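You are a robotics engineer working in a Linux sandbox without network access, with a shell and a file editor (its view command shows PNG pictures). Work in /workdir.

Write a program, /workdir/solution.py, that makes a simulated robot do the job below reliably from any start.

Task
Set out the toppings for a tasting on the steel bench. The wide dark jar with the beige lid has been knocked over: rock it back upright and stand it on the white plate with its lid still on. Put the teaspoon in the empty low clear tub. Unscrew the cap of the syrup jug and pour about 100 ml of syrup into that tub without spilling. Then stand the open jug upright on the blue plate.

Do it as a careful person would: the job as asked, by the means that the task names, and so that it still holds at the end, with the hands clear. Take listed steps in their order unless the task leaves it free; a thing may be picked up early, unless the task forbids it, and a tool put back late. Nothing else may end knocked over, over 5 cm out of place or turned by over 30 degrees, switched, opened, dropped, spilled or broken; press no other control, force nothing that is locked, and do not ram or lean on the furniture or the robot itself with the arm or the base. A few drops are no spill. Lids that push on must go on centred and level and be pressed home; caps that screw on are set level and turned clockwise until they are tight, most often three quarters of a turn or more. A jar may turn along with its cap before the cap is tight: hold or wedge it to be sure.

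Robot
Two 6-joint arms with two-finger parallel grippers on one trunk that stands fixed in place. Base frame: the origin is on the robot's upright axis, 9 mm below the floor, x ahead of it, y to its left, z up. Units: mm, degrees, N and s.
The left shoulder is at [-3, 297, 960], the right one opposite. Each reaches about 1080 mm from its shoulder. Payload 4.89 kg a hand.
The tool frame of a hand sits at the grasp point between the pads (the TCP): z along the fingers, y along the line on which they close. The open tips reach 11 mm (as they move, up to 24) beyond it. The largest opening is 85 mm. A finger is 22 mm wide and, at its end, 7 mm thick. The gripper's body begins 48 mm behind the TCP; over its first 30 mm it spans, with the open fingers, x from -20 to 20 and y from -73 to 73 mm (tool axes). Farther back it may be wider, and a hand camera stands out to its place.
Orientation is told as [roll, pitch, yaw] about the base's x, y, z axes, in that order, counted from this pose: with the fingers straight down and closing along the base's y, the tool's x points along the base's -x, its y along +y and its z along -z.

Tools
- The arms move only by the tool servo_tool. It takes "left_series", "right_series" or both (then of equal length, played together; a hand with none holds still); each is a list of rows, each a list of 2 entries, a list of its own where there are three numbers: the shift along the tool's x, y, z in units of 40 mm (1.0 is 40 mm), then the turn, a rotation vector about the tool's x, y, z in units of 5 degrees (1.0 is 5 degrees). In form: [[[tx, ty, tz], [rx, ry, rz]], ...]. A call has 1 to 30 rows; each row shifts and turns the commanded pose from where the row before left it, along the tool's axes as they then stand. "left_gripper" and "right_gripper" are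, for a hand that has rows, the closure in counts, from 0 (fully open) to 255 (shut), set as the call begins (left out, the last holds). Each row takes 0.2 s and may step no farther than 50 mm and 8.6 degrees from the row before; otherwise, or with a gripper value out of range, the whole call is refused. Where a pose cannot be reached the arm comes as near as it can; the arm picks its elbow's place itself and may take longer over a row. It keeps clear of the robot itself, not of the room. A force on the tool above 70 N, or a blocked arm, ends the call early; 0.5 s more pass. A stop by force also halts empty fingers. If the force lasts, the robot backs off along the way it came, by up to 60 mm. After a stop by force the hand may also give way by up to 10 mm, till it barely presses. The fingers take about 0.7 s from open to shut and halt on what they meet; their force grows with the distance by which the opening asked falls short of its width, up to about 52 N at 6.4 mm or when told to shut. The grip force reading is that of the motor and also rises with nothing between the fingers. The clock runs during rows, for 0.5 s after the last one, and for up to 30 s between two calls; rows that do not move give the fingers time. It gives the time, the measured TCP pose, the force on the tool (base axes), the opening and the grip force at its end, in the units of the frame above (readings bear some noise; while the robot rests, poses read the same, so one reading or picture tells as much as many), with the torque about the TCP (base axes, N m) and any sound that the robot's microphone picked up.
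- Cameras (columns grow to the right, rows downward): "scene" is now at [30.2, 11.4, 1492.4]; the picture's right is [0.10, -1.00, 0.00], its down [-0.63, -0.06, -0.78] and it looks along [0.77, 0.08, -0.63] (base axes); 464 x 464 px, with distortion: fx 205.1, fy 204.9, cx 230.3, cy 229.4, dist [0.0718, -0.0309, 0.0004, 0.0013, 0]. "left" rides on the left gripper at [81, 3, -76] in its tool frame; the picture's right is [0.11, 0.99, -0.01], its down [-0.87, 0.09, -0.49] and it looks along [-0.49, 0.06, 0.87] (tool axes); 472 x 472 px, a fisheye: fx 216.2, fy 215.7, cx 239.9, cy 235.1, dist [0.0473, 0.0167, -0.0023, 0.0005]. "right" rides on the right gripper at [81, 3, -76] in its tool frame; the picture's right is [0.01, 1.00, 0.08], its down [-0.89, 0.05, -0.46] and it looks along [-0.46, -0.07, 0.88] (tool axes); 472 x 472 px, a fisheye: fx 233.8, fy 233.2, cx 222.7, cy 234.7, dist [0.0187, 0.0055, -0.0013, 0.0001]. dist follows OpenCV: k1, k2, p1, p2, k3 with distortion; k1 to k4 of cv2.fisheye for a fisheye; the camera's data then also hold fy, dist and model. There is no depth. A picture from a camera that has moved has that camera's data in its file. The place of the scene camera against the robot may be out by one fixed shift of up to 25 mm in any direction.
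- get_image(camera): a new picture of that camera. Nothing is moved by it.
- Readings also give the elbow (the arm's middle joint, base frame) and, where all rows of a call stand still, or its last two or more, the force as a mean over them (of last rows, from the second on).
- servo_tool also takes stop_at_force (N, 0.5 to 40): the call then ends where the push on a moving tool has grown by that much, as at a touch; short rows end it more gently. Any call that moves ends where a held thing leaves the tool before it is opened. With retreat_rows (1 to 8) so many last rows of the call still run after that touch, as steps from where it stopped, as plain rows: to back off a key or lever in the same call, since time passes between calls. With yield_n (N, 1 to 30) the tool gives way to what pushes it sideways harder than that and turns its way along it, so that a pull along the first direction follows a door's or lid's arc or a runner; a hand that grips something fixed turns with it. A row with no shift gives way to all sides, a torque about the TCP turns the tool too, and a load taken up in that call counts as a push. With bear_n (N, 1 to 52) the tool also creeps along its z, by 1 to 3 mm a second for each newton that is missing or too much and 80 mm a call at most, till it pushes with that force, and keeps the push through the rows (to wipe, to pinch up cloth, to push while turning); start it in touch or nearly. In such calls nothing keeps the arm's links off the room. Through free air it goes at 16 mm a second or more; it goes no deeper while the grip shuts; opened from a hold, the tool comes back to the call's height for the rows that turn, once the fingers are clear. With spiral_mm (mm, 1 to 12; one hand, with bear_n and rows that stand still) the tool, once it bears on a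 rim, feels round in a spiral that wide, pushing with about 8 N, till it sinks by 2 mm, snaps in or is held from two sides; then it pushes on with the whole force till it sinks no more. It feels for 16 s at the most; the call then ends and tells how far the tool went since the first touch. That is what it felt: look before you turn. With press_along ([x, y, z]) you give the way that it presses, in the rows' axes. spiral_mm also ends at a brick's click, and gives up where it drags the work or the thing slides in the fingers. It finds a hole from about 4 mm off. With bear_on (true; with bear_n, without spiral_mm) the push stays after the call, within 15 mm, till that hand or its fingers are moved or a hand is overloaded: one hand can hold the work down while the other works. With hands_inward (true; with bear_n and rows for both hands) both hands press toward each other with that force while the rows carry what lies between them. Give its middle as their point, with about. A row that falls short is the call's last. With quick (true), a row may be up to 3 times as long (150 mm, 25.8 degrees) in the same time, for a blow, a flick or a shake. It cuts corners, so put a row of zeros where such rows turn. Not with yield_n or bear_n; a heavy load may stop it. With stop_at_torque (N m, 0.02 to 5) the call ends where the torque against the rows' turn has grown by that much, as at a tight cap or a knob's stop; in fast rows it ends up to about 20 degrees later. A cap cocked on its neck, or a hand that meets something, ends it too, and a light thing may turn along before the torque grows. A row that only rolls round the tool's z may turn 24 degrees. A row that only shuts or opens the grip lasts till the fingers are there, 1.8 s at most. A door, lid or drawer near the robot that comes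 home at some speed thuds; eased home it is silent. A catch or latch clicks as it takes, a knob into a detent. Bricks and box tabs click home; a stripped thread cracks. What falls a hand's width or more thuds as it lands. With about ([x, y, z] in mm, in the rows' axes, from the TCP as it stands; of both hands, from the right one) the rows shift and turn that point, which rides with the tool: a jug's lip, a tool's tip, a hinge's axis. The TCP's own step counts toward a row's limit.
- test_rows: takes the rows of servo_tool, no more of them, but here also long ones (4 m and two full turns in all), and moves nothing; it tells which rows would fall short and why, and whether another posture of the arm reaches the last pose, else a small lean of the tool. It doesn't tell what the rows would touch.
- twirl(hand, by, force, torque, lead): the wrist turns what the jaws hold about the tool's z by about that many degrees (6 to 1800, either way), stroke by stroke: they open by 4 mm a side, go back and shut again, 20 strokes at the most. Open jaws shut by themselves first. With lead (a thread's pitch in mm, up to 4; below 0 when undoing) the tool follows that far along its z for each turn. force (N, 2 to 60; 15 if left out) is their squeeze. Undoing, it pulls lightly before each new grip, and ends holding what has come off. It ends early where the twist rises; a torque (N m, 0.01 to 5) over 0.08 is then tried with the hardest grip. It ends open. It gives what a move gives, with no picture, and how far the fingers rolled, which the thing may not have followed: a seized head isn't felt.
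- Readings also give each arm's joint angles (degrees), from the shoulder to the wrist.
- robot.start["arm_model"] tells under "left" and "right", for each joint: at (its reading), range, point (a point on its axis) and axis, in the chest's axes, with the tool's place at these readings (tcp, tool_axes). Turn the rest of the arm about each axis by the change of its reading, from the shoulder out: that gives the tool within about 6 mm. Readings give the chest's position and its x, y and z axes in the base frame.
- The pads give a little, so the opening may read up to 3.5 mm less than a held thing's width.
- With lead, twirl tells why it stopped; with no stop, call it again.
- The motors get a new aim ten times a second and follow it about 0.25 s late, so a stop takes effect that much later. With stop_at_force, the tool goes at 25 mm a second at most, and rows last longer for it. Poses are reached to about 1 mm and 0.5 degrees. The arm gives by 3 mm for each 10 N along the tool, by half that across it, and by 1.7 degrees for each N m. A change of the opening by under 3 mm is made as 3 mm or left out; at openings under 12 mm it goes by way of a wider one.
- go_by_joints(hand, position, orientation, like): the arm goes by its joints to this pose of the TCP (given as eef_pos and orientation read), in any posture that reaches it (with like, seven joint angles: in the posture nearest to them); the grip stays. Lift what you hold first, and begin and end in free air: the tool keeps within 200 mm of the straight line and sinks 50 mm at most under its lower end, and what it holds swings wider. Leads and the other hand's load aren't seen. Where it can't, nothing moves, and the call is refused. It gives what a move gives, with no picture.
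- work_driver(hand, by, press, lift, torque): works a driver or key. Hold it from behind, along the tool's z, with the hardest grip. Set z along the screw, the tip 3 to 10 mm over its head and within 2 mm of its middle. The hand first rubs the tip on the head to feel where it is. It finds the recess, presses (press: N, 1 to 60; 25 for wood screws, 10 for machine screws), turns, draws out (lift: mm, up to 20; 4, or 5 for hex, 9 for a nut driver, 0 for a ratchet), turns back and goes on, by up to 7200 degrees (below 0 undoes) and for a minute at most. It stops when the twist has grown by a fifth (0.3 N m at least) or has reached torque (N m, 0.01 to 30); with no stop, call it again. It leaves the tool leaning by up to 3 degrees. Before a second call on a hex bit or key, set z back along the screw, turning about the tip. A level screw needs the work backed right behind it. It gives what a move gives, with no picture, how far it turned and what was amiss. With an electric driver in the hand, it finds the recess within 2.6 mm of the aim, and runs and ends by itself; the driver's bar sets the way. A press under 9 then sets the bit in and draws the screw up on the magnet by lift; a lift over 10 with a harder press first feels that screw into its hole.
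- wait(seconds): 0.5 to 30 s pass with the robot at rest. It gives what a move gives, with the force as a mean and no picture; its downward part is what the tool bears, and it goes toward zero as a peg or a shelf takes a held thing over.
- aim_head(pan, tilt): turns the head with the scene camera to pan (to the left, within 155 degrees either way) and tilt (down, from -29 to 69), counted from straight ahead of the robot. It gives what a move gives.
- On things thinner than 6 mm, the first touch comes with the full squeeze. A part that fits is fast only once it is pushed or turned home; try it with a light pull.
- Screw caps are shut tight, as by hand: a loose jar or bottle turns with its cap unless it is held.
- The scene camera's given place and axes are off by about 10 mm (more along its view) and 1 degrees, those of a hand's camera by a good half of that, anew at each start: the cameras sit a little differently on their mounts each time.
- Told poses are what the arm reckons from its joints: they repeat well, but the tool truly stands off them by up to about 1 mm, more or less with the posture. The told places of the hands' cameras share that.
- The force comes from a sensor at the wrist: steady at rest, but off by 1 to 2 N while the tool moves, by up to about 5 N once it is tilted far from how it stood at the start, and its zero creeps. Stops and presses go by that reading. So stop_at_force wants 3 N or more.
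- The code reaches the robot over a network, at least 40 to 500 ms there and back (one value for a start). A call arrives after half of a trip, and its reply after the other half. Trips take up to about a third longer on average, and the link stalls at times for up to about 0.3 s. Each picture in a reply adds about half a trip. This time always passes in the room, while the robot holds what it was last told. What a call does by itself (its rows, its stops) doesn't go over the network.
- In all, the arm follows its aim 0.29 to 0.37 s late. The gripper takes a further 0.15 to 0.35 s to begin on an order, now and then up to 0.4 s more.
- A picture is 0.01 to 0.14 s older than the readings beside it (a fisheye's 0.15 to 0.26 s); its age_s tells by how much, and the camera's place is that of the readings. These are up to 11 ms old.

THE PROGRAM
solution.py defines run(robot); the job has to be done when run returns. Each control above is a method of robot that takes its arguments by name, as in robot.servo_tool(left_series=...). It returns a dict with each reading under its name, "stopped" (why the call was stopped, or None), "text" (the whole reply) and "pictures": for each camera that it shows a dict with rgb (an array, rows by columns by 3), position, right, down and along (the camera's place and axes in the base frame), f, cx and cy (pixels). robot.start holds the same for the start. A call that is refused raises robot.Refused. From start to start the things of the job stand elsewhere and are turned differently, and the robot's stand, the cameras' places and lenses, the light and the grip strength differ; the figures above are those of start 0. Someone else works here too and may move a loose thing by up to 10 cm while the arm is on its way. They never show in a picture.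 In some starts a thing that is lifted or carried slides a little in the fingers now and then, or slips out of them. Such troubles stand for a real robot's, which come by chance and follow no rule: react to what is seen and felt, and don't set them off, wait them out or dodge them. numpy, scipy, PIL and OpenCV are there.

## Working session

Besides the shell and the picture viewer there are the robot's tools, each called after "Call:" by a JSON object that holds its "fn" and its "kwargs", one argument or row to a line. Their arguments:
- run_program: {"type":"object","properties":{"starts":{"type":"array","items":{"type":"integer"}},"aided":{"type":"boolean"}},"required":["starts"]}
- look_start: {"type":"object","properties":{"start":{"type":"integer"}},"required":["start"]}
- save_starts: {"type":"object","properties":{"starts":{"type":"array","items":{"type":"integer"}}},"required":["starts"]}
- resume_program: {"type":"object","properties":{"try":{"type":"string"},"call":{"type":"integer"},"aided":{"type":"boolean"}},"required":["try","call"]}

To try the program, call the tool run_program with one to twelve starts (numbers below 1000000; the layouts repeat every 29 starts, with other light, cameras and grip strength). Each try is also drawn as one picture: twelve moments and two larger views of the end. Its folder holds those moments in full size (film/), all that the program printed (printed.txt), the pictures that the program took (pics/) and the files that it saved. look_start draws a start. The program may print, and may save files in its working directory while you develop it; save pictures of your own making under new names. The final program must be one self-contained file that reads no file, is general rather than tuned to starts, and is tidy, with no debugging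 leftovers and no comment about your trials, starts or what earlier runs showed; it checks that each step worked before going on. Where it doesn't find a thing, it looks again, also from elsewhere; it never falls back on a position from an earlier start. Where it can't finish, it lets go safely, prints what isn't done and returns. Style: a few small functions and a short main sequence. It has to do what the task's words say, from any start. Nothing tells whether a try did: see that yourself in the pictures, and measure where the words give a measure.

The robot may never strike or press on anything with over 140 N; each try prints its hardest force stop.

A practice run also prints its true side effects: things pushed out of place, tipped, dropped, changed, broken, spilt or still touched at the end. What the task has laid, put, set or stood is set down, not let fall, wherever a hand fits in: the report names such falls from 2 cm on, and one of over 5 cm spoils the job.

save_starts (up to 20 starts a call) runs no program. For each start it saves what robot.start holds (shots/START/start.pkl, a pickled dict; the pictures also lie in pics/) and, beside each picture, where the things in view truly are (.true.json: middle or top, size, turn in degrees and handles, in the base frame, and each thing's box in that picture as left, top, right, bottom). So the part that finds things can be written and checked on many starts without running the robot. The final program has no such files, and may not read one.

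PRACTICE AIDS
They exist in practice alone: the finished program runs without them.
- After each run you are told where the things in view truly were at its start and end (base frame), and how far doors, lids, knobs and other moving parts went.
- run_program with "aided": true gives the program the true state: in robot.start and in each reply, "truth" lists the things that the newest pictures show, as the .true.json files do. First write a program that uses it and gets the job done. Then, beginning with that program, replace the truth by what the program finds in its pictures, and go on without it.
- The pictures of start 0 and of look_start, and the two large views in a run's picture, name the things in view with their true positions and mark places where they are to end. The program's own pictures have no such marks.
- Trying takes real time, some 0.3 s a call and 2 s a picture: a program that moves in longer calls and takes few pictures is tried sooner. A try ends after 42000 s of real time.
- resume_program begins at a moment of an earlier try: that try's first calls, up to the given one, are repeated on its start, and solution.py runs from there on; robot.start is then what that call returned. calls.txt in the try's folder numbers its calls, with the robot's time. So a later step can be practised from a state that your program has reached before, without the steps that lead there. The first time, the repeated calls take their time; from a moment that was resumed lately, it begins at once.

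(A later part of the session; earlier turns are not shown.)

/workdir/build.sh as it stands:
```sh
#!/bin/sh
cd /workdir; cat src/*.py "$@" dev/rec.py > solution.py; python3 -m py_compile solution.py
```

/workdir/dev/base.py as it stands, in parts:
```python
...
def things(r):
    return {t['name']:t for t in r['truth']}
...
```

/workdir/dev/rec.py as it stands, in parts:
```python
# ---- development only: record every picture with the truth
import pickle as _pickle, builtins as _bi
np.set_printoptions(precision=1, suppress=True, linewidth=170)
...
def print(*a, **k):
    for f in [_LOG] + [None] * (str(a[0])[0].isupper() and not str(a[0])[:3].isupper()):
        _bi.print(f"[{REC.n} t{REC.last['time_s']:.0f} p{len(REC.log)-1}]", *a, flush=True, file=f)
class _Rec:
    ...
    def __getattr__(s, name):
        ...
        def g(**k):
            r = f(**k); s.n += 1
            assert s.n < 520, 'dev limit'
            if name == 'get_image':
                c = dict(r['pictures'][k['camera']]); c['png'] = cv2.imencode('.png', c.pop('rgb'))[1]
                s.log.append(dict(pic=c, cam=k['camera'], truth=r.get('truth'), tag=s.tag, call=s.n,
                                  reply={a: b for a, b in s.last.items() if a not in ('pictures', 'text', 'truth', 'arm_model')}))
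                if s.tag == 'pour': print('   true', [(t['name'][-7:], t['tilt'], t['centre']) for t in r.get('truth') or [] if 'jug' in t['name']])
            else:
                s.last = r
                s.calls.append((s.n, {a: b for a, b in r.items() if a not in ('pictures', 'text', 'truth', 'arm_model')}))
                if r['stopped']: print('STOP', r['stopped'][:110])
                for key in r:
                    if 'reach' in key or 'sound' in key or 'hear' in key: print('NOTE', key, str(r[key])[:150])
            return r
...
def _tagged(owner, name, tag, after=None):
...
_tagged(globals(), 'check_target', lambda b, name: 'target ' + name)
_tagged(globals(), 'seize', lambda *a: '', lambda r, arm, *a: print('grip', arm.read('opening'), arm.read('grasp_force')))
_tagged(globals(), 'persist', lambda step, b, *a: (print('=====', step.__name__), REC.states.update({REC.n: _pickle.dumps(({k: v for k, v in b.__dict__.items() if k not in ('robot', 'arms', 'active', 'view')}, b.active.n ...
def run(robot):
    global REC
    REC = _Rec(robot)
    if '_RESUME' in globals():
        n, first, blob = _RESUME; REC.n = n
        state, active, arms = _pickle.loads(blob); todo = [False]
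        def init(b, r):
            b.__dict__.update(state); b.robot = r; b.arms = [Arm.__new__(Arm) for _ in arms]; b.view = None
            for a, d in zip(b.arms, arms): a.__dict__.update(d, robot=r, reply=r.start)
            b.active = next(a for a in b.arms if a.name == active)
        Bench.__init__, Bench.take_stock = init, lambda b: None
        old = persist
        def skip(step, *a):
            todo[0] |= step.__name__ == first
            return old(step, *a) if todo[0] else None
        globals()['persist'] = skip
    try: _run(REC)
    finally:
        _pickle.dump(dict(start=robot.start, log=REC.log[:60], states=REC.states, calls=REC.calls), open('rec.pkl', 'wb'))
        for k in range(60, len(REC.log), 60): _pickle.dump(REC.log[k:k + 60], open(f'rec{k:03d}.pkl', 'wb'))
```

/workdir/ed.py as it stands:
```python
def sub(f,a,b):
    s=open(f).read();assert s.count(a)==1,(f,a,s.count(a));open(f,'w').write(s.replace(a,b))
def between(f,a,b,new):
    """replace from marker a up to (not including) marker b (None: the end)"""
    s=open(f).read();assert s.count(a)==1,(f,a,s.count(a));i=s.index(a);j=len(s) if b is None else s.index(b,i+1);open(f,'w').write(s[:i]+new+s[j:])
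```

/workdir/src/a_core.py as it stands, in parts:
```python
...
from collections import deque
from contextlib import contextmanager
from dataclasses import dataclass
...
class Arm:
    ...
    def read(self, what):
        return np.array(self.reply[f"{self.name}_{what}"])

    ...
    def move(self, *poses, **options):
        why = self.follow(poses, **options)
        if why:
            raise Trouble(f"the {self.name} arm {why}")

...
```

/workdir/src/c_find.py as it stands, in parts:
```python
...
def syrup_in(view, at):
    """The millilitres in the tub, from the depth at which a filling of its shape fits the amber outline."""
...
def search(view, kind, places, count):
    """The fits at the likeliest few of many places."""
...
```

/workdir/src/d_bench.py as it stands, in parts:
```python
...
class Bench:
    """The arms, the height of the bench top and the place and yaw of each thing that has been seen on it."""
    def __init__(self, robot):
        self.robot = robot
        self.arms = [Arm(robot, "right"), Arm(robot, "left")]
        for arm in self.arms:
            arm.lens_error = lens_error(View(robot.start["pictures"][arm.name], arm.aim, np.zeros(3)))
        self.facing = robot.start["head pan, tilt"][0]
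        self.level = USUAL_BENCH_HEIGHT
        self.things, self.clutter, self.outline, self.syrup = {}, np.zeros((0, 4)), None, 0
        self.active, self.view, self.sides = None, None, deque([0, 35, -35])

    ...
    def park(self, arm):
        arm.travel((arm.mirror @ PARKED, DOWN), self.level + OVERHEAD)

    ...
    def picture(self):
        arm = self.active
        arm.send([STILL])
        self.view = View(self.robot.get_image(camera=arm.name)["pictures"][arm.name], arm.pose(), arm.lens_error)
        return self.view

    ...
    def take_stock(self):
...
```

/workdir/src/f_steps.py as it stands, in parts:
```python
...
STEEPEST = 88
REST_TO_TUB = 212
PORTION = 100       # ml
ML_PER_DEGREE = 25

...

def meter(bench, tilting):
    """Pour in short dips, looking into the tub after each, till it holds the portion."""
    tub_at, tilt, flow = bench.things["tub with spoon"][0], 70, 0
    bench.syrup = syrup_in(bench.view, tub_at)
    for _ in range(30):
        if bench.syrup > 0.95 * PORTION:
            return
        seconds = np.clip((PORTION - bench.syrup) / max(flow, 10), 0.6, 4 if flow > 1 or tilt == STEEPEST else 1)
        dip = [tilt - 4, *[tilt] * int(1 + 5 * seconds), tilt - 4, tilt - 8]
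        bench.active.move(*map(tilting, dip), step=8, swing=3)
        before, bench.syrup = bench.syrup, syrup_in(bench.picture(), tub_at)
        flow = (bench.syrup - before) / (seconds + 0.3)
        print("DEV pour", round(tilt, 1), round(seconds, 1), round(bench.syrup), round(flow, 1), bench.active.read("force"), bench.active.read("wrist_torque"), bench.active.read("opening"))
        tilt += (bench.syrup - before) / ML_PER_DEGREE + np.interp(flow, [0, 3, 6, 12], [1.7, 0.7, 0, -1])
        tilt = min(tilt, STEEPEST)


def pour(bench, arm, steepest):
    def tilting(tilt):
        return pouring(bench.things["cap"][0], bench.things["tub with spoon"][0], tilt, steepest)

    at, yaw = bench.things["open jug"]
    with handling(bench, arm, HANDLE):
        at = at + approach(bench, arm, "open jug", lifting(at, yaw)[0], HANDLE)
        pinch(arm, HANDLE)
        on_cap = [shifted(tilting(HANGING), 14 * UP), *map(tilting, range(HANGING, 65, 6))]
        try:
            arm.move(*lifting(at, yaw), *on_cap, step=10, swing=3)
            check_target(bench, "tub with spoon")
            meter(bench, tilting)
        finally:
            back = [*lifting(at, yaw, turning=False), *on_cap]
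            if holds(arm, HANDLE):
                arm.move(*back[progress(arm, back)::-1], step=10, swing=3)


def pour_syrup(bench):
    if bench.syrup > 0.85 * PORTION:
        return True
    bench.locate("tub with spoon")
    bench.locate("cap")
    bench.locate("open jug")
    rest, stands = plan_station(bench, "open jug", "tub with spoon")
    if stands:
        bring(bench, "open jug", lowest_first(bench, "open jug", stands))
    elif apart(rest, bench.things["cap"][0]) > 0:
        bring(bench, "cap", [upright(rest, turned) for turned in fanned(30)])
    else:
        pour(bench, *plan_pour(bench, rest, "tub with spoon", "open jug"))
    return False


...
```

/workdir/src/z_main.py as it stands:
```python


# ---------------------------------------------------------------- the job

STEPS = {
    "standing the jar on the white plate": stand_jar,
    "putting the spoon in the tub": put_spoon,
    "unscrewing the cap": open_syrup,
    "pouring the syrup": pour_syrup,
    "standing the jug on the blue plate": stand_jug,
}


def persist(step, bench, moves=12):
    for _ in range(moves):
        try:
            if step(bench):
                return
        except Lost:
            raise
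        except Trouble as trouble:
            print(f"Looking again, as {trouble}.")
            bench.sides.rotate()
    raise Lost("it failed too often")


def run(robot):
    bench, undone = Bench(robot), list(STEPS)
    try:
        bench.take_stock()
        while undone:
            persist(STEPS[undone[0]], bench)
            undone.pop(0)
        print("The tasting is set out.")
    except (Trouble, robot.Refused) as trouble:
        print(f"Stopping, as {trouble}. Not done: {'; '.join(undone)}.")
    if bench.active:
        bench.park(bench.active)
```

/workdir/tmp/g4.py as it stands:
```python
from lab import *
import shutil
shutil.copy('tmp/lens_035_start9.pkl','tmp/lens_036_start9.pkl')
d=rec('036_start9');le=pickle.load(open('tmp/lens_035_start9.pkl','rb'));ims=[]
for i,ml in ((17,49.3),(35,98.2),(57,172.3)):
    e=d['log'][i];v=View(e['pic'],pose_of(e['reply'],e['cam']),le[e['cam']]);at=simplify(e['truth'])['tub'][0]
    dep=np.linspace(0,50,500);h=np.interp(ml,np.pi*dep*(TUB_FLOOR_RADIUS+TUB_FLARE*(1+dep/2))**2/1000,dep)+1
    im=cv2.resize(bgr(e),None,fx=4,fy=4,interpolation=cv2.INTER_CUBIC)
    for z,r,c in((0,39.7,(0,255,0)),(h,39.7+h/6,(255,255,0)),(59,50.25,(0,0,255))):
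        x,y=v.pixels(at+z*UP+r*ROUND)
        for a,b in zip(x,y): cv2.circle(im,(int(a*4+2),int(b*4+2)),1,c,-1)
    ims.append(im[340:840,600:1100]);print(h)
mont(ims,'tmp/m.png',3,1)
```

View /workdir/tmp/m.png

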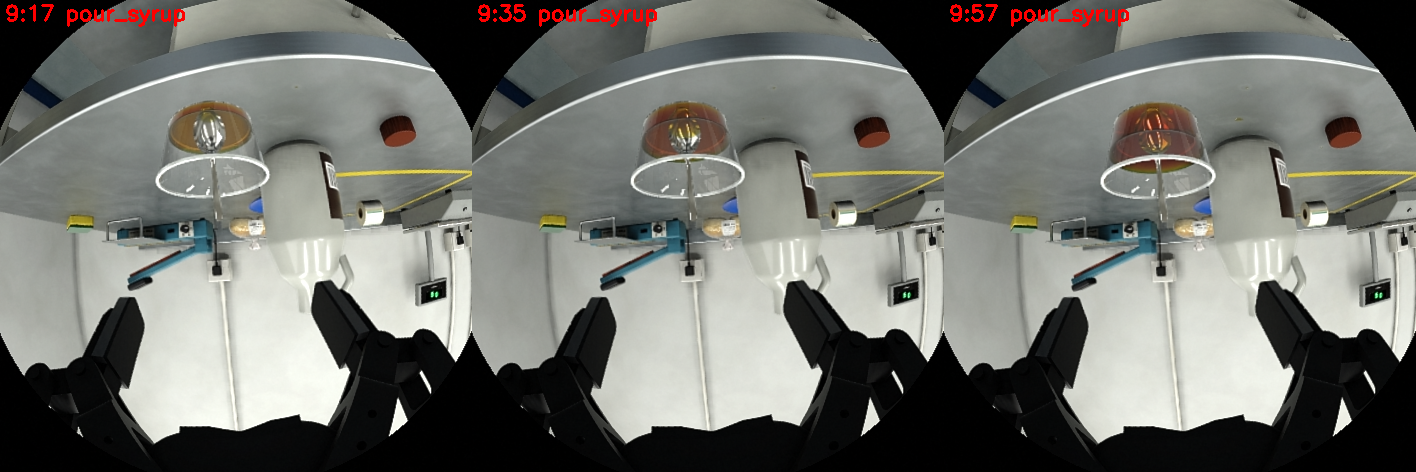

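```bash
cd /workdir && echo $PYTHONPATH; python3 tmp/g4.py
```

```text
10.49313716090852
19.2484442590131
31.49580010015814
```

View /workdir/tmp/m.png

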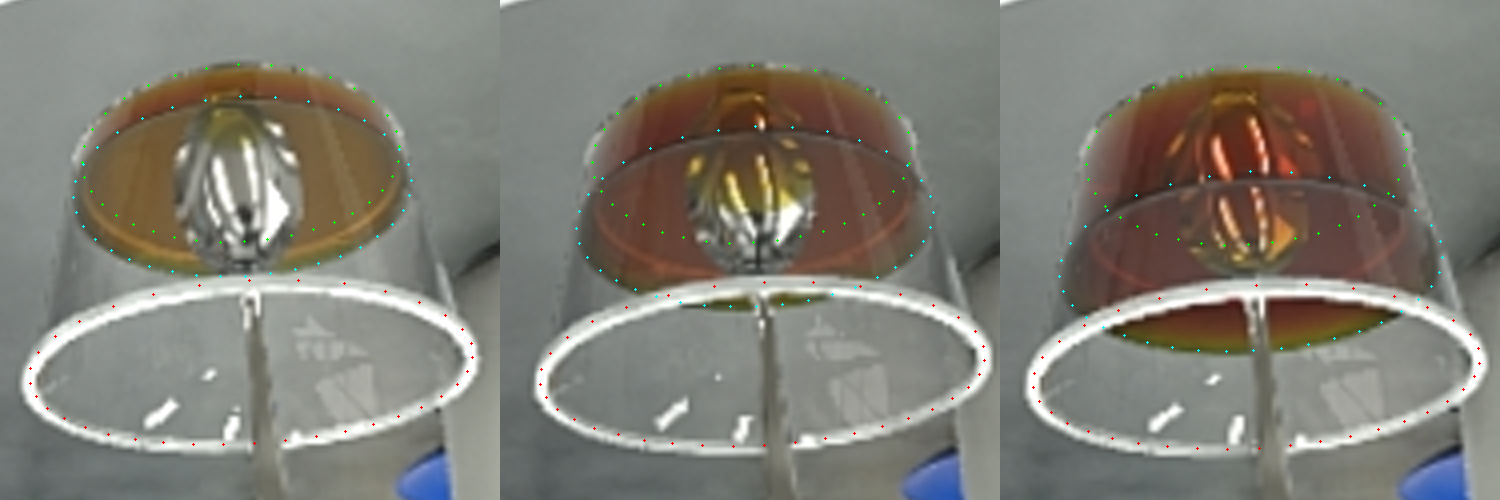

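```bash
cd /workdir && python3 - <<'E'
from ed import *
f='src/f_steps.py'
between(f,'def meter(','def pour(bench','''def meter(bench, tilting):
    """Pour in short dips, looking into the tub after each, till it holds the portion or no more comes."""
    tub_at, tilt, flow, dry = bench.things["tub with spoon"][0], 70, 0, 0
    bench.syrup = syrup_in(bench.view, tub_at)
    while bench.syrup < 0.95 * PORTION and dry < 3:
        seconds = np.clip((PORTION - bench.syrup) / max(flow, 10), 0.6, 4 if flow > 1.5 else 1)
        if tilt == STEEPEST and dry:
            seconds = 6
        dip = [tilt - 4, *[tilt] * int(1 + 5 * seconds), tilt - 4, tilt - 8]
        bench.active.move(*map(tilting, dip), step=8, swing=3)
        before, bench.syrup = bench.syrup, syrup_in(bench.picture(), tub_at)
        flow = (bench.syrup - before) / (seconds + 0.3)
        print("DEV pour", round(tilt, 1), round(seconds, 1), round(bench.syrup), round(flow, 1), bench.active.read("force"), bench.active.read("wrist_torque"), bench.active.read("opening"))
        dry += tilt == STEEPEST and flow < 2
        tilt += (bench.syrup - before) / ML_PER_DEGREE + np.interp(flow, [0, 3, 6, 12], [1.7, 0.7, 0, -1])
        tilt = min(tilt, STEEPEST)
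    bench.pours += 1


''')
sub(f,'''    if bench.syrup > 0.85 * PORTION:
        return True
''','''    if bench.syrup > ENOUGH or bench.pours == 2:
        return True
''')
sub(f,'''PORTION = 100       # ml
''','''PORTION, ENOUGH = 100, 88       # ml
''')
sub('src/d_bench.py','''        self.things, self.clutter, self.outline, self.syrup = {}, np.zeros((0, 4)), None, 0
''','''        self.things, self.clutter, self.outline = {}, np.zeros((0, 4)), None
        self.syrup, self.pours = 0, 0
''')
between('src/z_main.py','def run(robot)',None,'''def run(robot):
    bench, undone = Bench(robot), list(STEPS)
    try:
        bench.take_stock()
        while undone:
            persist(STEPS[undone[0]], bench)
            undone.pop(0)
        print(f"The tasting is set out, with about {bench.syrup:.0f} ml of syrup.")
        if bench.syrup < ENOUGH:
            print("Not done: the rest of the portion, as no more came out of the jug.")
    except (Trouble, robot.Refused) as trouble:
        print(f"Stopping, as {trouble}. Not done: {'; '.join(undone)}.")
    with suppress(Trouble, robot.Refused):
        bench.park(bench.active or bench.arms[0])
''')
sub('src/a_core.py','from contextlib import contextmanager','from contextlib import contextmanager, suppress')
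f='dev/rec.py'
sub(f,'import pickle as _pickle, builtins as _bi','import pickle as _pickle, builtins as _bi, time as _time\n_T0 = _time.time()')
sub(f,'''p{len(REC.log)-1}]", *a,''','''p{len(REC.log)-1}]", *a, f"<{(_time.time() - _T0) / 60:.0f}m>",''')
sub(f,'''_tagged(globals(), 'seize',''','''_tagged(globals(), 'pinch', lambda *a: '', lambda r, arm, *a: print('pinch', arm.read('opening'), arm.read('grasp_force')))
_tagged(globals(), 'seize',''')
sub(f,"s.n < 520","s.n < 460")
E
./build.sh; grep -h "grip 8\|grip 7" runs/035_*/log.txt | head -20
```

```text
[56 t114 p13] grip 81.3 17.1
[74 t143 p16] grip 80.9 51.5
[53 t99 p13] grip 81.3 14.7
[55 t102 p13] grip 81.3 17.9
[74 t142 p16] grip 80.5 89.5
[103 t196 p22] grip 7.3 92.6
[57 t131 p13] grip 80.5 2.3
[59 t138 p13] grip 80.5 3.4
[61 t146 p13] grip 80.5 3.7
[63 t148 p13] grip 80.5 6.0
[65 t156 p13] grip 80.5 5.3
[67 t160 p13] grip 80.5 19.0
[85 t197 p16] grip 80.7 20.4
[159 t354 p29] grip 7.1 20.1
[56 t106 p13] grip 81.6 19.9
[74 t136 p16] grip 80.4 71.9
[103 t182 p22] grip 7.2 72.5
```

Call:
{"fn": "run_program", "kwargs": {
  "starts": [1,3,4,5,6,8,12,14,15,16,17,24],
  "aided": true
}}

```text
start 1: the program ran to its end; ended at 607 s after 272 calls; force stops 0; side effects: none; picture: runs/037_start1/film.png
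truly, at the start (base frame, mm): hazelnut spread jar middle [879.0, 170.0, 901.0], turned 78.0 degrees; side plate middle [815.0, 454.0, 865.0], turned -91.0 degrees; maple syrup jug middle [833.0, -11.0, 958.0], turned 165.0 degrees; portion tub middle [741.0, -433.0, 886.0], turned -108.0 degrees; side plate middle [1009.0, -75.0, 865.0], turned 2.0 degrees; teaspoon middle [945.0, -224.0, 862.0], turned 17.0 degrees; jug cap middle [836.0, -12.0, 1053.0], turned 165.0 degrees
truly, at the end (base frame, mm): hazelnut spread jar middle [815.0, 452.0, 939.0], turned 27.0 degrees; side plate middle [815.0, 454.0, 865.0], turned -91.0 degrees; maple syrup jug middle [1012.0, -68.0, 964.0], turned 110.0 degrees; portion tub middle [741.0, -433.0, 886.0], turned -108.0 degrees; side plate middle [1009.0, -75.0, 865.0], turned 2.0 degrees
truly, parts that move: sample drawer slides from 0 (shut) to 360 (open) mm: 0 at the start, 0 to 0 on the way, 0 at the end; shop scale tare button slides from 0 (shut) to 2 (open) mm: -0 at the start, -0 to -0 on the way, -0 at the end; ticket drawer slides from 0 (shut) to 360 (open) mm: 0 at the start, 0 to 0 on the way, 0 at the end; sealer time dial turns from 0 (shut) to 180 (open) degrees: 0 at the start, 0 to 0 on the way, 0 at the end; sealer arm turns from 0 (shut) to 20 (open) degrees: -0 at the start, -0 to -0 on the way, -0 at the end
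[270 t598 p54] The tasting is set out, with about 116 ml of syrup. <49m>

start 3: the program ran to its end; ended at 312 s after 151 calls; force stops 0; side effects: none; picture: runs/037_start3/film.png
truly, at the start (base frame, mm): hazelnut spread jar middle [795.0, 159.0, 888.0], turned 73.0 degrees; side plate middle [677.0, 445.0, 851.0], turned -3.0 degrees; maple syrup jug middle [698.0, 73.0, 944.0], turned -161.0 degrees; portion tub middle [663.0, -164.0, 872.0], turned -44.0 degrees; side plate middle [911.0, -124.0, 851.0], turned -18.0 degrees; teaspoon middle [774.0, -620.0, 849.0], turned -82.0 degrees; jug cap middle [702.0, 74.0, 1039.0], turned -161.0 degrees
truly, at the end (base frame, mm): hazelnut spread jar middle [685.0, 92.0, 887.0], turned -110.0 degrees; side plate middle [677.0, 445.0, 851.0], turned -3.0 degrees; maple syrup jug middle [692.0, -16.0, 944.0], turned -161.0 degrees; portion tub middle [663.0, -164.0, 872.0], turned -44.0 degrees; side plate middle [911.0, -124.0, 851.0], turned -18.0 degrees; teaspoon middle [774.0, -620.0, 849.0], turned -82.0 degrees
truly, parts that move: sample drawer slides from 0 (shut) to 360 (open) mm: 0 at the start, 0 to 0 on the way, 0 at the end; sealer arm turns from 0 (shut) to 20 (open) degrees: -0 at the start, -0 to -0 on the way, -0 at the end; sealer time dial turns from 0 (shut) to 180 (open) degrees: 0 at the start, 0 to 0 on the way, 0 at the end; ticket drawer slides from 0 (shut) to 360 (open) mm: 0 at the start, 0 to 0 on the way, 0 at the end; shop scale tare button slides from 0 (shut) to 2 (open) mm: -0 at the start, -0 to -0 on the way, -0 at the end
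[67 t155 p14] Looking again, as the jug was in the way. <4m>
[84 t190 p17] Looking again, as the left arm stopped in row 20 (left hand): the held thing left the tool; the commanded pose is now the measured one. <5m>
[96 t210 p21] Looking again, as no arm has a way to move the lying jar. <6m>
[102 t220 p23] Looking again, as no arm has a way to move the lying jar. <6m>
[108 t231 p25] Looking again, as no arm has a way to move the lying jar. <6m>
[114 t242 p27] Looking again, as no arm has a way to move the lying jar. <7m>
[120 t252 p29] Looking again, as no arm has a way to move the lying jar. <7m>
[126 t263 p31] Looking again, as no arm has a way to move the lying jar. <7m>
[132 t274 p33] Looking again, as no arm has a way to move the lying jar. <8m>
[138 t284 p35] Looking again, as no arm has a way to move the lying jar. <8m>
[144 t296 p37] Looking again, as no arm has a way to move the lying jar. <8m>
[150 t306 p39] Looking again, as no arm has a way to move the lying jar. <9m>
[150 t306 p39] Stopping, as it failed too often. Not done: standing the jar on the white plate; putting the spoon in the tub; unscrewing the cap; pouring the syrup; standing the jug on the blue plate. <9m>

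start 4: the program ran to its end; ended at 612 s after 260 calls; force stops 0; side effects: none; picture: runs/037_start4/film.png
truly, at the start (base frame, mm): hazelnut spread jar middle [797.0, 250.0, 896.0], turned 89.0 degrees; side plate middle [751.0, 424.0, 860.0], turned -83.0 degrees; maple syrup jug middle [666.0, -14.0, 953.0], turned -102.0 degrees; portion tub middle [731.0, -226.0, 881.0], turned -45.0 degrees; side plate middle [924.0, 11.0, 860.0], turned 92.0 degrees; teaspoon middle [957.0, -317.0, 858.0], turned 98.0 degrees; jug cap middle [667.0, -10.0, 1049.0], turned -36.0 degrees; jar lid middle [727.0, 251.0, 896.0], turned 89.0 degrees
truly, at the end (base frame, mm): hazelnut spread jar middle [750.0, 424.0, 934.0], turned 36.0 degrees; side plate middle [751.0, 424.0, 860.0], turned -83.0 degrees; maple syrup jug middle [921.0, 11.0, 959.0], turned 127.0 degrees; portion tub middle [731.0, -226.0, 881.0], turned -45.0 degrees; side plate middle [924.0, 11.0, 860.0], turned 92.0 degrees; teaspoon middle [734.0, -249.0, 897.0], turned 98.0 degrees
truly, parts that move: sample drawer slides from 0 (shut) to 360 (open) mm: 0 at the start, 0 to 0 on the way, 0 at the end; shop scale tare button slides from 0 (shut) to 2 (open) mm: -0 at the start, -0 to -0 on the way, -0 at the end; sealer time dial turns from 0 (shut) to 180 (open) degrees: 0 at the start, 0 to 0 on the way, 0 at the end; sealer arm turns from 0 (shut) to 20 (open) degrees: -0 at the start, -0 to -0 on the way, -0 at the end; ticket drawer slides from 0 (shut) to 360 (open) mm: 0 at the start, 0 to 0 on the way, 0 at the end
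[259 t605 p51] The tasting is set out, with about 98 ml of syrup. <57m>

start 5: the program ran to its end; ended at 665 s after 296 calls; force stops 0; side effects: none; picture: runs/037_start5/film.png
truly, at the start (base frame, mm): hazelnut spread jar middle [806.0, 14.0, 895.0], turned -85.0 degrees; side plate middle [898.0, 188.0, 859.0], turned 96.0 degrees; maple syrup jug middle [850.0, -75.0, 951.0], turned 51.0 degrees; portion tub middle [758.0, -331.0, 879.0], turned -173.0 degrees; side plate middle [943.0, -308.0, 859.0], turned -102.0 degrees; teaspoon middle [726.0, -518.0, 856.0], turned -4.0 degrees; jar lid middle [736.0, 7.0, 895.0], turned -85.0 degrees; jug cap middle [848.0, -78.0, 1047.0], turned 96.0 degrees
truly, at the end (base frame, mm): hazelnut spread jar middle [902.0, 189.0, 932.0], turned -61.0 degrees; side plate middle [898.0, 188.0, 859.0], turned 96.0 degrees; maple syrup jug middle [947.0, -303.0, 957.0], turned 127.0 degrees; portion tub middle [759.0, -331.0, 879.0], turned -173.0 degrees; side plate middle [943.0, -308.0, 859.0], turned -102.0 degrees
truly, parts that move: sample drawer slides from 0 (shut) to 360 (open) mm: 0 at the start, 0 to 0 on the way, 0 at the end; shop scale tare button slides from 0 (shut) to 2 (open) mm: -0 at the start, -0 to -0 on the way, -0 at the end; sealer time dial turns from 0 (shut) to 180 (open) degrees: 0 at the start, 0 to 0 on the way, 0 at the end; sealer arm turns from 0 (shut) to 20 (open) degrees: -0 at the start, -0 to -0 on the way, -0 at the end; ticket drawer slides from 0 (shut) to 360 (open) mm: 0 at the start, 0 to 0 on the way, 0 at the end
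[63 t146 p14] Looking again, as the jug was in the way. <4m>
[81 t188 p17] Looking again, as the left arm stopped in row 24 (left hand): the held thing left the tool; the commanded pose is now the measured one. <5m>
[295 t657 p60] The tasting is set out, with about 105 ml of syrup. <51m>

start 6: the program ran to its end; ended at 760 s after 395 calls; force stops 0; side effects: none; picture: runs/037_start6/film.png
truly, at the start (base frame, mm): hazelnut spread jar middle [895.0, 57.0, 894.0], turned -92.0 degrees; side plate middle [763.0, 282.0, 858.0], turned -164.0 degrees; maple syrup jug middle [762.0, 59.0, 950.0], turned -117.0 degrees; portion tub middle [723.0, -410.0, 878.0], turned 132.0 degrees; side plate middle [1033.0, -197.0, 858.0], turned -59.0 degrees; teaspoon middle [868.0, -574.0, 855.0], turned -151.0 degrees
truly, at the end (base frame, mm): hazelnut spread jar middle [765.0, 281.0, 932.0], turned -35.0 degrees; side plate middle [763.0, 282.0, 858.0], turned -164.0 degrees; maple syrup jug middle [1030.0, -194.0, 957.0], turned 118.0 degrees; portion tub middle [722.0, -411.0, 878.0], turned 132.0 degrees; side plate middle [1033.0, -197.0, 858.0], turned -59.0 degrees; teaspoon middle [742.0, -411.0, 893.0], turned -179.0 degrees
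truly, parts that move: sample drawer slides from 0 (shut) to 360 (open) mm: 0 at the start, 0 to 0 on the way, 0 at the end; sealer time dial turns from 0 (shut) to 180 (open) degrees: 0 at the start, 0 to 0 on the way, 0 at the end; sealer arm turns from 0 (shut) to 20 (open) degrees: -0 at the start, -0 to -0 on the way, -0 at the end; shop scale tare button slides from 0 (shut) to 2 (open) mm: -0 at the start, -0 to -0 on the way, -0 at the end; ticket drawer slides from 0 (shut) to 360 (open) mm: 0 at the start, 0 to 0 on the way, 0 at the end
[126 t263 p30] Looking again, as the jug was in the way. <6m>
[138 t281 p33] Looking again, as the lying jar has moved. <7m>
[150 t298 p36] Looking again, as the lying jar has moved. <8m>
[162 t314 p39] Looking again, as the lying jar has moved. <8m>
[393 t752 p85] The tasting is set out, with about 100 ml of syrup. <53m>

start 8: the program ran to its end; ended at 572 s after 298 calls; force stops 0; side effects: none; picture: runs/037_start8/film.png
truly, at the start (base frame, mm): hazelnut spread jar middle [769.0, 10.0, 896.0], turned 92.0 degrees; side plate middle [632.0, 320.0, 860.0], turned 177.0 degrees; maple syrup jug middle [638.0, -54.0, 953.0], turned 134.0 degrees; portion tub middle [847.0, -393.0, 881.0], turned -80.0 degrees; side plate middle [904.0, -150.0, 860.0], turned 98.0 degrees; teaspoon middle [966.0, -382.0, 858.0], turned -55.0 degrees; jug cap middle [641.0, -57.0, 1049.0], turned -158.0 degrees
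truly, at the end (base frame, mm): hazelnut spread jar middle [635.0, 315.0, 934.0], turned 18.0 degrees; side plate middle [632.0, 320.0, 860.0], turned 177.0 degrees; maple syrup jug middle [902.0, -148.0, 959.0], turned 131.0 degrees; portion tub middle [847.0, -393.0, 881.0], turned -80.0 degrees; side plate middle [904.0, -150.0, 860.0], turned 98.0 degrees; teaspoon middle [864.0, -382.0, 896.0], turned -144.0 degrees; jar lid middle [635.0, 315.0, 1004.0], turned 18.0 degrees
truly, parts that move: shop scale tare button slides from 0 (shut) to 2 (open) mm: -0 at the start, -0 to -0 on the way, -0 at the end; sample drawer slides from 0 (shut) to 360 (open) mm: 0 at the start, 0 to 0 on the way, 0 at the end; ticket drawer slides from 0 (shut) to 360 (open) mm: 0 at the start, 0 to 0 on the way, 0 at the end; sealer arm turns from 0 (shut) to 20 (open) degrees: -0 at the start, -0 to -0 on the way, -0 at the end; sealer time dial turns from 0 (shut) to 180 (open) degrees: 0 at the start, 0 to 0 on the way, 0 at the end
[70 t142 p15] Looking again, as the jug was in the way. <4m>
[297 t567 p57] The tasting is set out, with about 97 ml of syrup. <55m>

start 12: the program ran to its end; ended at 229 s after 125 calls; force stops 0; side effects: none; picture: runs/037_start12/film.png
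truly, at the start (base frame, mm): hazelnut spread jar middle [865.0, 169.0, 892.0], turned 84.0 degrees; side plate middle [821.0, 312.0, 857.0], turned 17.0 degrees; maple syrup jug middle [698.0, -120.0, 949.0], turned -135.0 degrees; portion tub middle [747.0, -425.0, 877.0], turned 167.0 degrees; side plate middle [1014.0, -201.0, 857.0], turned 113.0 degrees; teaspoon middle [909.0, -380.0, 854.0], turned -5.0 degrees; jug cap middle [701.0, -117.0, 1045.0], turned -120.0 degrees
truly, at the end (base frame, mm): hazelnut spread jar middle [821.0, 311.0, 931.0], turned 22.0 degrees; side plate middle [821.0, 312.0, 857.0], turned 17.0 degrees; maple syrup jug middle [698.0, -120.0, 949.0], turned -135.0 degrees; portion tub middle [747.0, -425.0, 877.0], turned 167.0 degrees; side plate middle [1014.0, -201.0, 857.0], turned 113.0 degrees; teaspoon middle [728.0, -428.0, 892.0], turned 11.0 degrees
truly, parts that move: sample drawer slides from 0 (shut) to 360 (open) mm: 0 at the start, 0 to 0 on the way, 0 at the end; sealer time dial turns from 0 (shut) to 180 (open) degrees: 0 at the start, 0 to 0 on the way, 0 at the end; sealer arm turns from 0 (shut) to 20 (open) degrees: -0 at the start, -0 to -0 on the way, -0 at the end; shop scale tare button slides from 0 (shut) to 2 (open) mm: -0 at the start, -0 to -0 on the way, -0 at the end; ticket drawer slides from 0 (shut) to 360 (open) mm: 0 at the start, 0 to 0 on the way, 0 at the end
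[61 t124 p13] Looking again, as the left arm stopped in row 24 (left hand): the held thing left the tool; the commanded pose is now the measured one. <3m>
[124 t225 p27] Stopping, as there is no room to pour beside the tub. Not done: unscrewing the cap; pouring the syrup; standing the jug on the blue plate. <5m>

start 14: the program ran to its end; ended at 746 s after 384 calls; force stops 0; side effects: none; picture: runs/037_start14/film.png
truly, at the start (base frame, mm): hazelnut spread jar middle [827.0, 244.0, 899.0], turned 92.0 degrees; side plate middle [787.0, 477.0, 863.0], turned -162.0 degrees; maple syrup jug middle [770.0, -160.0, 955.0], turned -115.0 degrees; portion tub middle [752.0, -326.0, 883.0], turned -107.0 degrees; side plate middle [999.0, 29.0, 863.0], turned -93.0 degrees; teaspoon middle [1011.0, -446.0, 860.0], turned -142.0 degrees; jug cap middle [772.0, -156.0, 1051.0], turned -71.0 degrees; jar lid middle [757.0, 241.0, 899.0], turned 92.0 degrees
truly, at the end (base frame, mm): hazelnut spread jar middle [787.0, 478.0, 937.0], turned 12.0 degrees; side plate middle [787.0, 477.0, 863.0], turned -162.0 degrees; maple syrup jug middle [999.0, 31.0, 962.0], turned 143.0 degrees; portion tub middle [752.0, -328.0, 883.0], turned -106.0 degrees; side plate middle [999.0, 29.0, 863.0], turned -93.0 degrees; teaspoon middle [776.0, -330.0, 900.0], turned 168.0 degrees; mini oven door middle [128.0, -785.0, 1016.0], turned to -0.0 degrees (shut 0.0, open 88.0)
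truly, parts that move: mini oven door turns from 0 (shut) to 88 (open) degrees: -0 at the start, -0 to -0 on the way, -0 at the end; sample drawer slides from 0 (shut) to 360 (open) mm: 0 at the start, 0 to 0 on the way, 0 at the end; sealer arm turns from 0 (shut) to 20 (open) degrees: -0 at the start, -0 to -0 on the way, -0 at the end; sealer time dial turns from 0 (shut) to 180 (open) degrees: 0 at the start, 0 to 0 on the way, 0 at the end; shop scale tare button slides from 0 (shut) to 2 (open) mm: -0 at the start, -0 to -0 on the way, -0 at the end; ticket drawer slides from 0 (shut) to 360 (open) mm: 0 at the start, 0 to 0 on the way, 0 at the end
[382 t738 p83] The tasting is set out, with about 32 ml of syrup. <60m>
[382 t738 p83] Not done: the rest of the portion, as no more came out of the jug. <60m>

start 15: the program ran to its end; ended at 648 s after 333 calls; force stops 0; side effects: none; picture: runs/037_start15/film.png
truly, at the start (base frame, mm): hazelnut spread jar middle [805.0, 205.0, 902.0], turned 88.0 degrees; side plate middle [852.0, 377.0, 866.0], turned 140.0 degrees; maple syrup jug middle [738.0, -68.0, 959.0], turned -87.0 degrees; portion tub middle [727.0, -280.0, 887.0], turned -41.0 degrees; side plate middle [1018.0, -38.0, 866.0], turned -48.0 degrees; teaspoon middle [899.0, -322.0, 864.0], turned 145.0 degrees; jug cap middle [738.0, -64.0, 1055.0], turned -52.0 degrees; jar lid middle [735.0, 208.0, 902.0], turned 88.0 degrees
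truly, at the end (base frame, mm): hazelnut spread jar middle [854.0, 381.0, 940.0], turned 11.0 degrees; side plate middle [852.0, 377.0, 866.0], turned 140.0 degrees; maple syrup jug middle [976.0, 38.0, 965.0], turned 121.0 degrees; portion tub middle [727.0, -280.0, 887.0], turned -41.0 degrees; side plate middle [973.0, 30.0, 866.0], turned -48.0 degrees; teaspoon middle [744.0, -291.0, 902.0], turned 144.0 degrees
truly, parts that move: sample drawer slides from 0 (shut) to 360 (open) mm: 0 at the start, 0 to 0 on the way, 0 at the end; shop scale tare button slides from 0 (shut) to 2 (open) mm: -0 at the start, -0 to -0 on the way, -0 at the end; sealer time dial turns from 0 (shut) to 180 (open) degrees: 0 at the start, 0 to 0 on the way, 0 at the end; sealer arm turns from 0 (shut) to 20 (open) degrees: -0 at the start, -0 to -0 on the way, -0 at the end; ticket drawer slides from 0 (shut) to 360 (open) mm: 0 at the start, 0 to 0 on the way, 0 at the end
[108 t199 p22] Looking again, as the right arm stopped in row 5 (right hand): the held thing left the tool; the commanded pose is now the measured one. <5m>
[243 t461 p43] Looking again, as the right arm stopped in row 16 (right hand): the held thing left the tool; the commanded pose is now the measured one. <13m>
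[331 t640 p65] The tasting is set out, with about 105 ml of syrup. <51m>

start 16: the program ran to its end; ended at 499 s after 268 calls; force stops 0; side effects: none; picture: runs/037_start16/film.png
truly, at the start (base frame, mm): hazelnut spread jar middle [702.0, -560.0, 901.0], turned 58.0 degrees; side plate middle [794.0, -422.0, 865.0], turned -156.0 degrees; maple syrup jug middle [406.0, -661.0, 958.0], turned -102.0 degrees; portion tub middle [253.0, -738.0, 885.0], turned 65.0 degrees; side plate middle [593.0, -877.0, 865.0], turned 144.0 degrees; teaspoon middle [246.0, -1034.0, 862.0], turned -83.0 degrees; jug cap middle [406.0, -657.0, 1053.0], turned -102.0 degrees
truly, at the end (base frame, mm): hazelnut spread jar middle [794.0, -422.0, 939.0], turned -42.0 degrees; side plate middle [794.0, -422.0, 865.0], turned -156.0 degrees; maple syrup jug middle [591.0, -880.0, 964.0], turned -81.0 degrees; portion tub middle [253.0, -738.0, 885.0], turned 66.0 degrees; side plate middle [593.0, -877.0, 865.0], turned 144.0 degrees; teaspoon middle [250.0, -718.0, 901.0], turned -81.0 degrees
truly, parts that move: sample drawer slides from 0 (shut) to 360 (open) mm: 0 at the start, 0 to 0 on the way, 0 at the end; shop scale tare button slides from 0 (shut) to 2 (open) mm: -0 at the start, -0 to -0 on the way, -0 at the end; sealer time dial turns from 0 (shut) to 180 (open) degrees: 0 at the start, 0 to 0 on the way, 0 at the end; print key slides from 0 (shut) to 2 (open) mm: -0 at the start, -0 to -0 on the way, -0 at the end; ticket drawer slides from 0 (shut) to 360 (open) mm: 0 at the start, 0 to 0 on the way, 0 at the end; sweets key slides from 0 (shut) to 2 (open) mm: -0 at the start, -0 to -0 on the way, -0 at the end; pastry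 key slides from 0 (shut) to 2 (open) mm: -0 at the start, -0 to -0 on the way, -0 at the end; label printer lid turns from 0 (shut) to 100 (open) degrees: -0 at the start, -0 to -0 on the way, -0 at the end
[267 t495 p53] The tasting is set out, with about 98 ml of syrup. <53m>

start 17: the program ran to its end; ended at 764 s after 391 calls; force stops 1, the hardest at 70 N; side effects: none; picture: runs/037_start17/film.png
truly, at the start (base frame, mm): hazelnut spread jar middle [817.0, 145.0, 904.0], turned -93.0 degrees; side plate middle [762.0, 558.0, 868.0], turned 29.0 degrees; maple syrup jug middle [744.0, 61.0, 961.0], turned 61.0 degrees; portion tub middle [702.0, -171.0, 888.0], turned -162.0 degrees; side plate middle [1050.0, -154.0, 868.0], turned 161.0 degrees; teaspoon middle [884.0, -577.0, 865.0], turned 172.0 degrees
truly, at the end (base frame, mm): hazelnut spread jar middle [762.0, 557.0, 942.0], turned -131.0 degrees; side plate middle [761.0, 559.0, 868.0], turned 29.0 degrees; maple syrup jug middle [1052.0, -153.0, 967.0], turned 75.0 degrees; portion tub middle [701.0, -171.0, 888.0], turned -162.0 degrees; side plate middle [1050.0, -154.0, 868.0], turned 161.0 degrees; teaspoon middle [721.0, -173.0, 904.0], turned 172.0 degrees
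truly, parts that move: sample drawer slides from 0 (shut) to 360 (open) mm: 0 at the start, 0 to 0 on the way, 0 at the end; shop scale tare button slides from 0 (shut) to 2 (open) mm: -0 at the start, -0 to -0 on the way, -0 at the end; ticket drawer slides from 0 (shut) to 360 (open) mm: 0 at the start, 0 to 0 on the way, 0 at the end; print key slides from 0 (shut) to 2 (open) mm: -0 at the start, -0 to -0 on the way, -0 at the end; sweets key slides from 0 (shut) to 2 (open) mm: -0 at the start, -0 to -0 on the way, -0 at the end; pastry key slides from 0 (shut) to 2 (open) mm: -0 at the start, -0 to -0 on the way, -0 at the end; label printer lid turns from 0 (shut) to 100 (open) degrees: -0 at the start, -0 to -0 on the way, -0 at the end; rolls key slides from 0 (shut) to 2 (open) mm: -0 at the start, -0 to -0 on the way, -0 at the end
[71 t154 p15] Looking again, as the jug was in the way. <4m>
[89 t184 p18] Looking again, as the left arm stopped in row 13 (left hand): the held thing left the tool; the commanded pose is now the measured one. <5m>
[109 t215 p22] Looking again, as the left arm stopped in row 17 (left hand): the force on the tool passed its limit at 70 N (the readings are from after the stop); the commanded pose is now the measured one. <6m>
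[206 t396 p41] Looking again, as the right arm stopped in row 8 (right hand): the held thing left the tool; the commanded pose is now the measured one. <12m>
[389 t755 p77] The tasting is set out, with about 101 ml of syrup. <52m>

start 24: the program ran to its end; ended at 55 s after 33 calls; force stops 0; side effects: none; picture: runs/037_start24/film.png
truly, at the start (base frame, mm): hazelnut spread jar middle [692.0, -569.0, 901.0], turned -103.0 degrees; side plate middle [803.0, -436.0, 866.0], turned 121.0 degrees; maple syrup jug middle [562.0, -550.0, 958.0], turned -101.0 degrees; portion tub middle [381.0, -664.0, 886.0], turned 147.0 degrees; side plate middle [541.0, -838.0, 866.0], turned 155.0 degrees; teaspoon middle [182.0, -868.0, 863.0], turned -13.0 degrees; jug cap middle [563.0, -546.0, 1054.0], turned -45.0 degrees; jar lid middle [623.0, -554.0, 901.0], turned -103.0 degrees
truly, at the end (base frame, mm): hazelnut spread jar middle [692.0, -569.0, 901.0], turned -103.0 degrees; side plate middle [803.0, -436.0, 866.0], turned 121.0 degrees; maple syrup jug middle [562.0, -550.0, 958.0], turned -101.0 degrees; portion tub middle [381.0, -664.0, 886.0], turned 147.0 degrees; side plate middle [541.0, -838.0, 866.0], turned 155.0 degrees; teaspoon middle [182.0, -868.0, 863.0], turned -13.0 degrees; jug cap middle [563.0, -546.0, 1054.0], turned -45.0 degrees; jar lid middle [623.0, -554.0, 901.0], turned -103.0 degrees
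truly, parts that move: sample drawer slides from 0 (shut) to 360 (open) mm: 0 at the start, 0 to 0 on the way, 0 at the end; shop scale tare button slides from 0 (shut) to 2 (open) mm: -0 at the start, -0 to -0 on the way, -0 at the end; sealer time dial turns from 0 (shut) to 180 (open) degrees: 0 at the start, 0 to 0 on the way, 0 at the end; sealer arm turns from 0 (shut) to 20 (open) degrees: -0 at the start, -0 to -0 on the way, -0 at the end
[32 t53 p9] Stopping, as the right arm right hand out of reach, approached as far as the arm can. Not done: standing the jar on the white plate; putting the spoon in the tub; unscrewing the cap; pouring the syrup; standing the jug on the blue plate. <1m>
```

```bash
cd /workdir; cat > pours.py <<'E'
import re,sys,glob
for f in sorted(glob.glob(f'runs/{sys.argv[1]}/log.txt')):
    L=open(f).read();out=[];true=None;last=None
    for l in L.splitlines():
        m=re.search(r"'rup jug', (\d+)",l)
        if m:true=int(m[1])
        m=re.search(r'DEV pour (\S+) (\S+) (\d+) (\S+)',l)
        if m and (float(m[4])>0.5 or float(m[1])>87.9): out.append(f"{m[1]}({'' if true is None else round(true+8-float(m[1]))})x{m[2]}:{m[3]}")
    print(f[5:-8],' '.join(out))
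E
python3 pours.py "037_*"; grep -h "DEV lift" runs/037_*/log.txt | cut -c1-60 | head -30
```

```text
037_start1 80.2(-3)x1.0:1 81.7(-3)x1.0:4 82.7(-3)x4.0:25 83.8(-3)x4.0:52 84.9(-2)x4.0:71 86.0(-2)x2.9:116
037_start12 
037_start14 87.0(-9)x1.0:1 88(-9)x1.0:5 88(-8)x4.0:24 88(-8)x4.0:27 88(-8)x6:31 88(-8)x6:32 73.3(-13)x1.0:32 83.2(-11)x1.0:32 88(-10)x1.0:32 88(-10)x6:33 88(-10)x6:32
037_start15 78.5(0)x1.0:1 80.0(1)x1.0:5 80.8(0)x4.0:41 81.9(0)x4.0:62 83.0(1)x3.8:90 84.0(1)x1.0:105
037_start16 75.1(-1)x1.0:1 78.0(-2)x1.0:33 78.6(-2)x2.1:60 78.9(-2)x3.6:87 79.8(-1)x1.3:98
037_start17 83.6(-3)x1.0:4 84.5(-2)x4.0:29 85.5(-2)x4.0:48 86.7(-2)x4.0:92 87.7(-2)x0.7:101
037_start24 
037_start3 
037_start4 75.1(-3)x1.0:3 76.1(-3)x4.0:23 77.2(-2)x4.0:41 78.3(-2)x4.0:71 79.4(-2)x2.9:92 80.1(-2)x0.8:98
037_start5 83.5(-2)x1.0:5 84.3(-1)x4.0:36 85.4(-1)x4.0:57 86.4(0)x4.0:94 87.5(0)x0.6:105
037_start6 81.9(-1)x1.0:3 82.9(-1)x4.0:7 84.5(-2)x1.0:23 84.2(-1)x4.0:44 85.3(-1)x4.0:51 86.7(-1)x4.0:100
037_start8 76.8(-2)x1.0:5 77.5(-2)x4.0:31 78.5(-2)x4.0:53 79.6(-2)x4.0:81 80.6(-2)x1.9:97
[166 t358 p30] DEV lift 1 0.07 40.7 <9m>
[166 t316 p30] DEV lift 1 0.43999999999999995 40.5 <9m>
[187 t363 p33] DEV lift 1 0.8400000000000001 40.9 <9m>
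[170 t314 p32] DEV lift 1 0.28 40.8 <8m>
[260 t505 p48] DEV lift 1 0.28 40.6 <15m>
[166 t375 p30] DEV lift 1 1.15 40.7 <10m>
[190 t421 p35] DEV lift 1 0.55 40.8 <13m>
[287 t551 p59] DEV lift 1 0.79 40.7 <16m>
[194 t377 p35] DEV lift 1 0.12 40.4 <11m>
```

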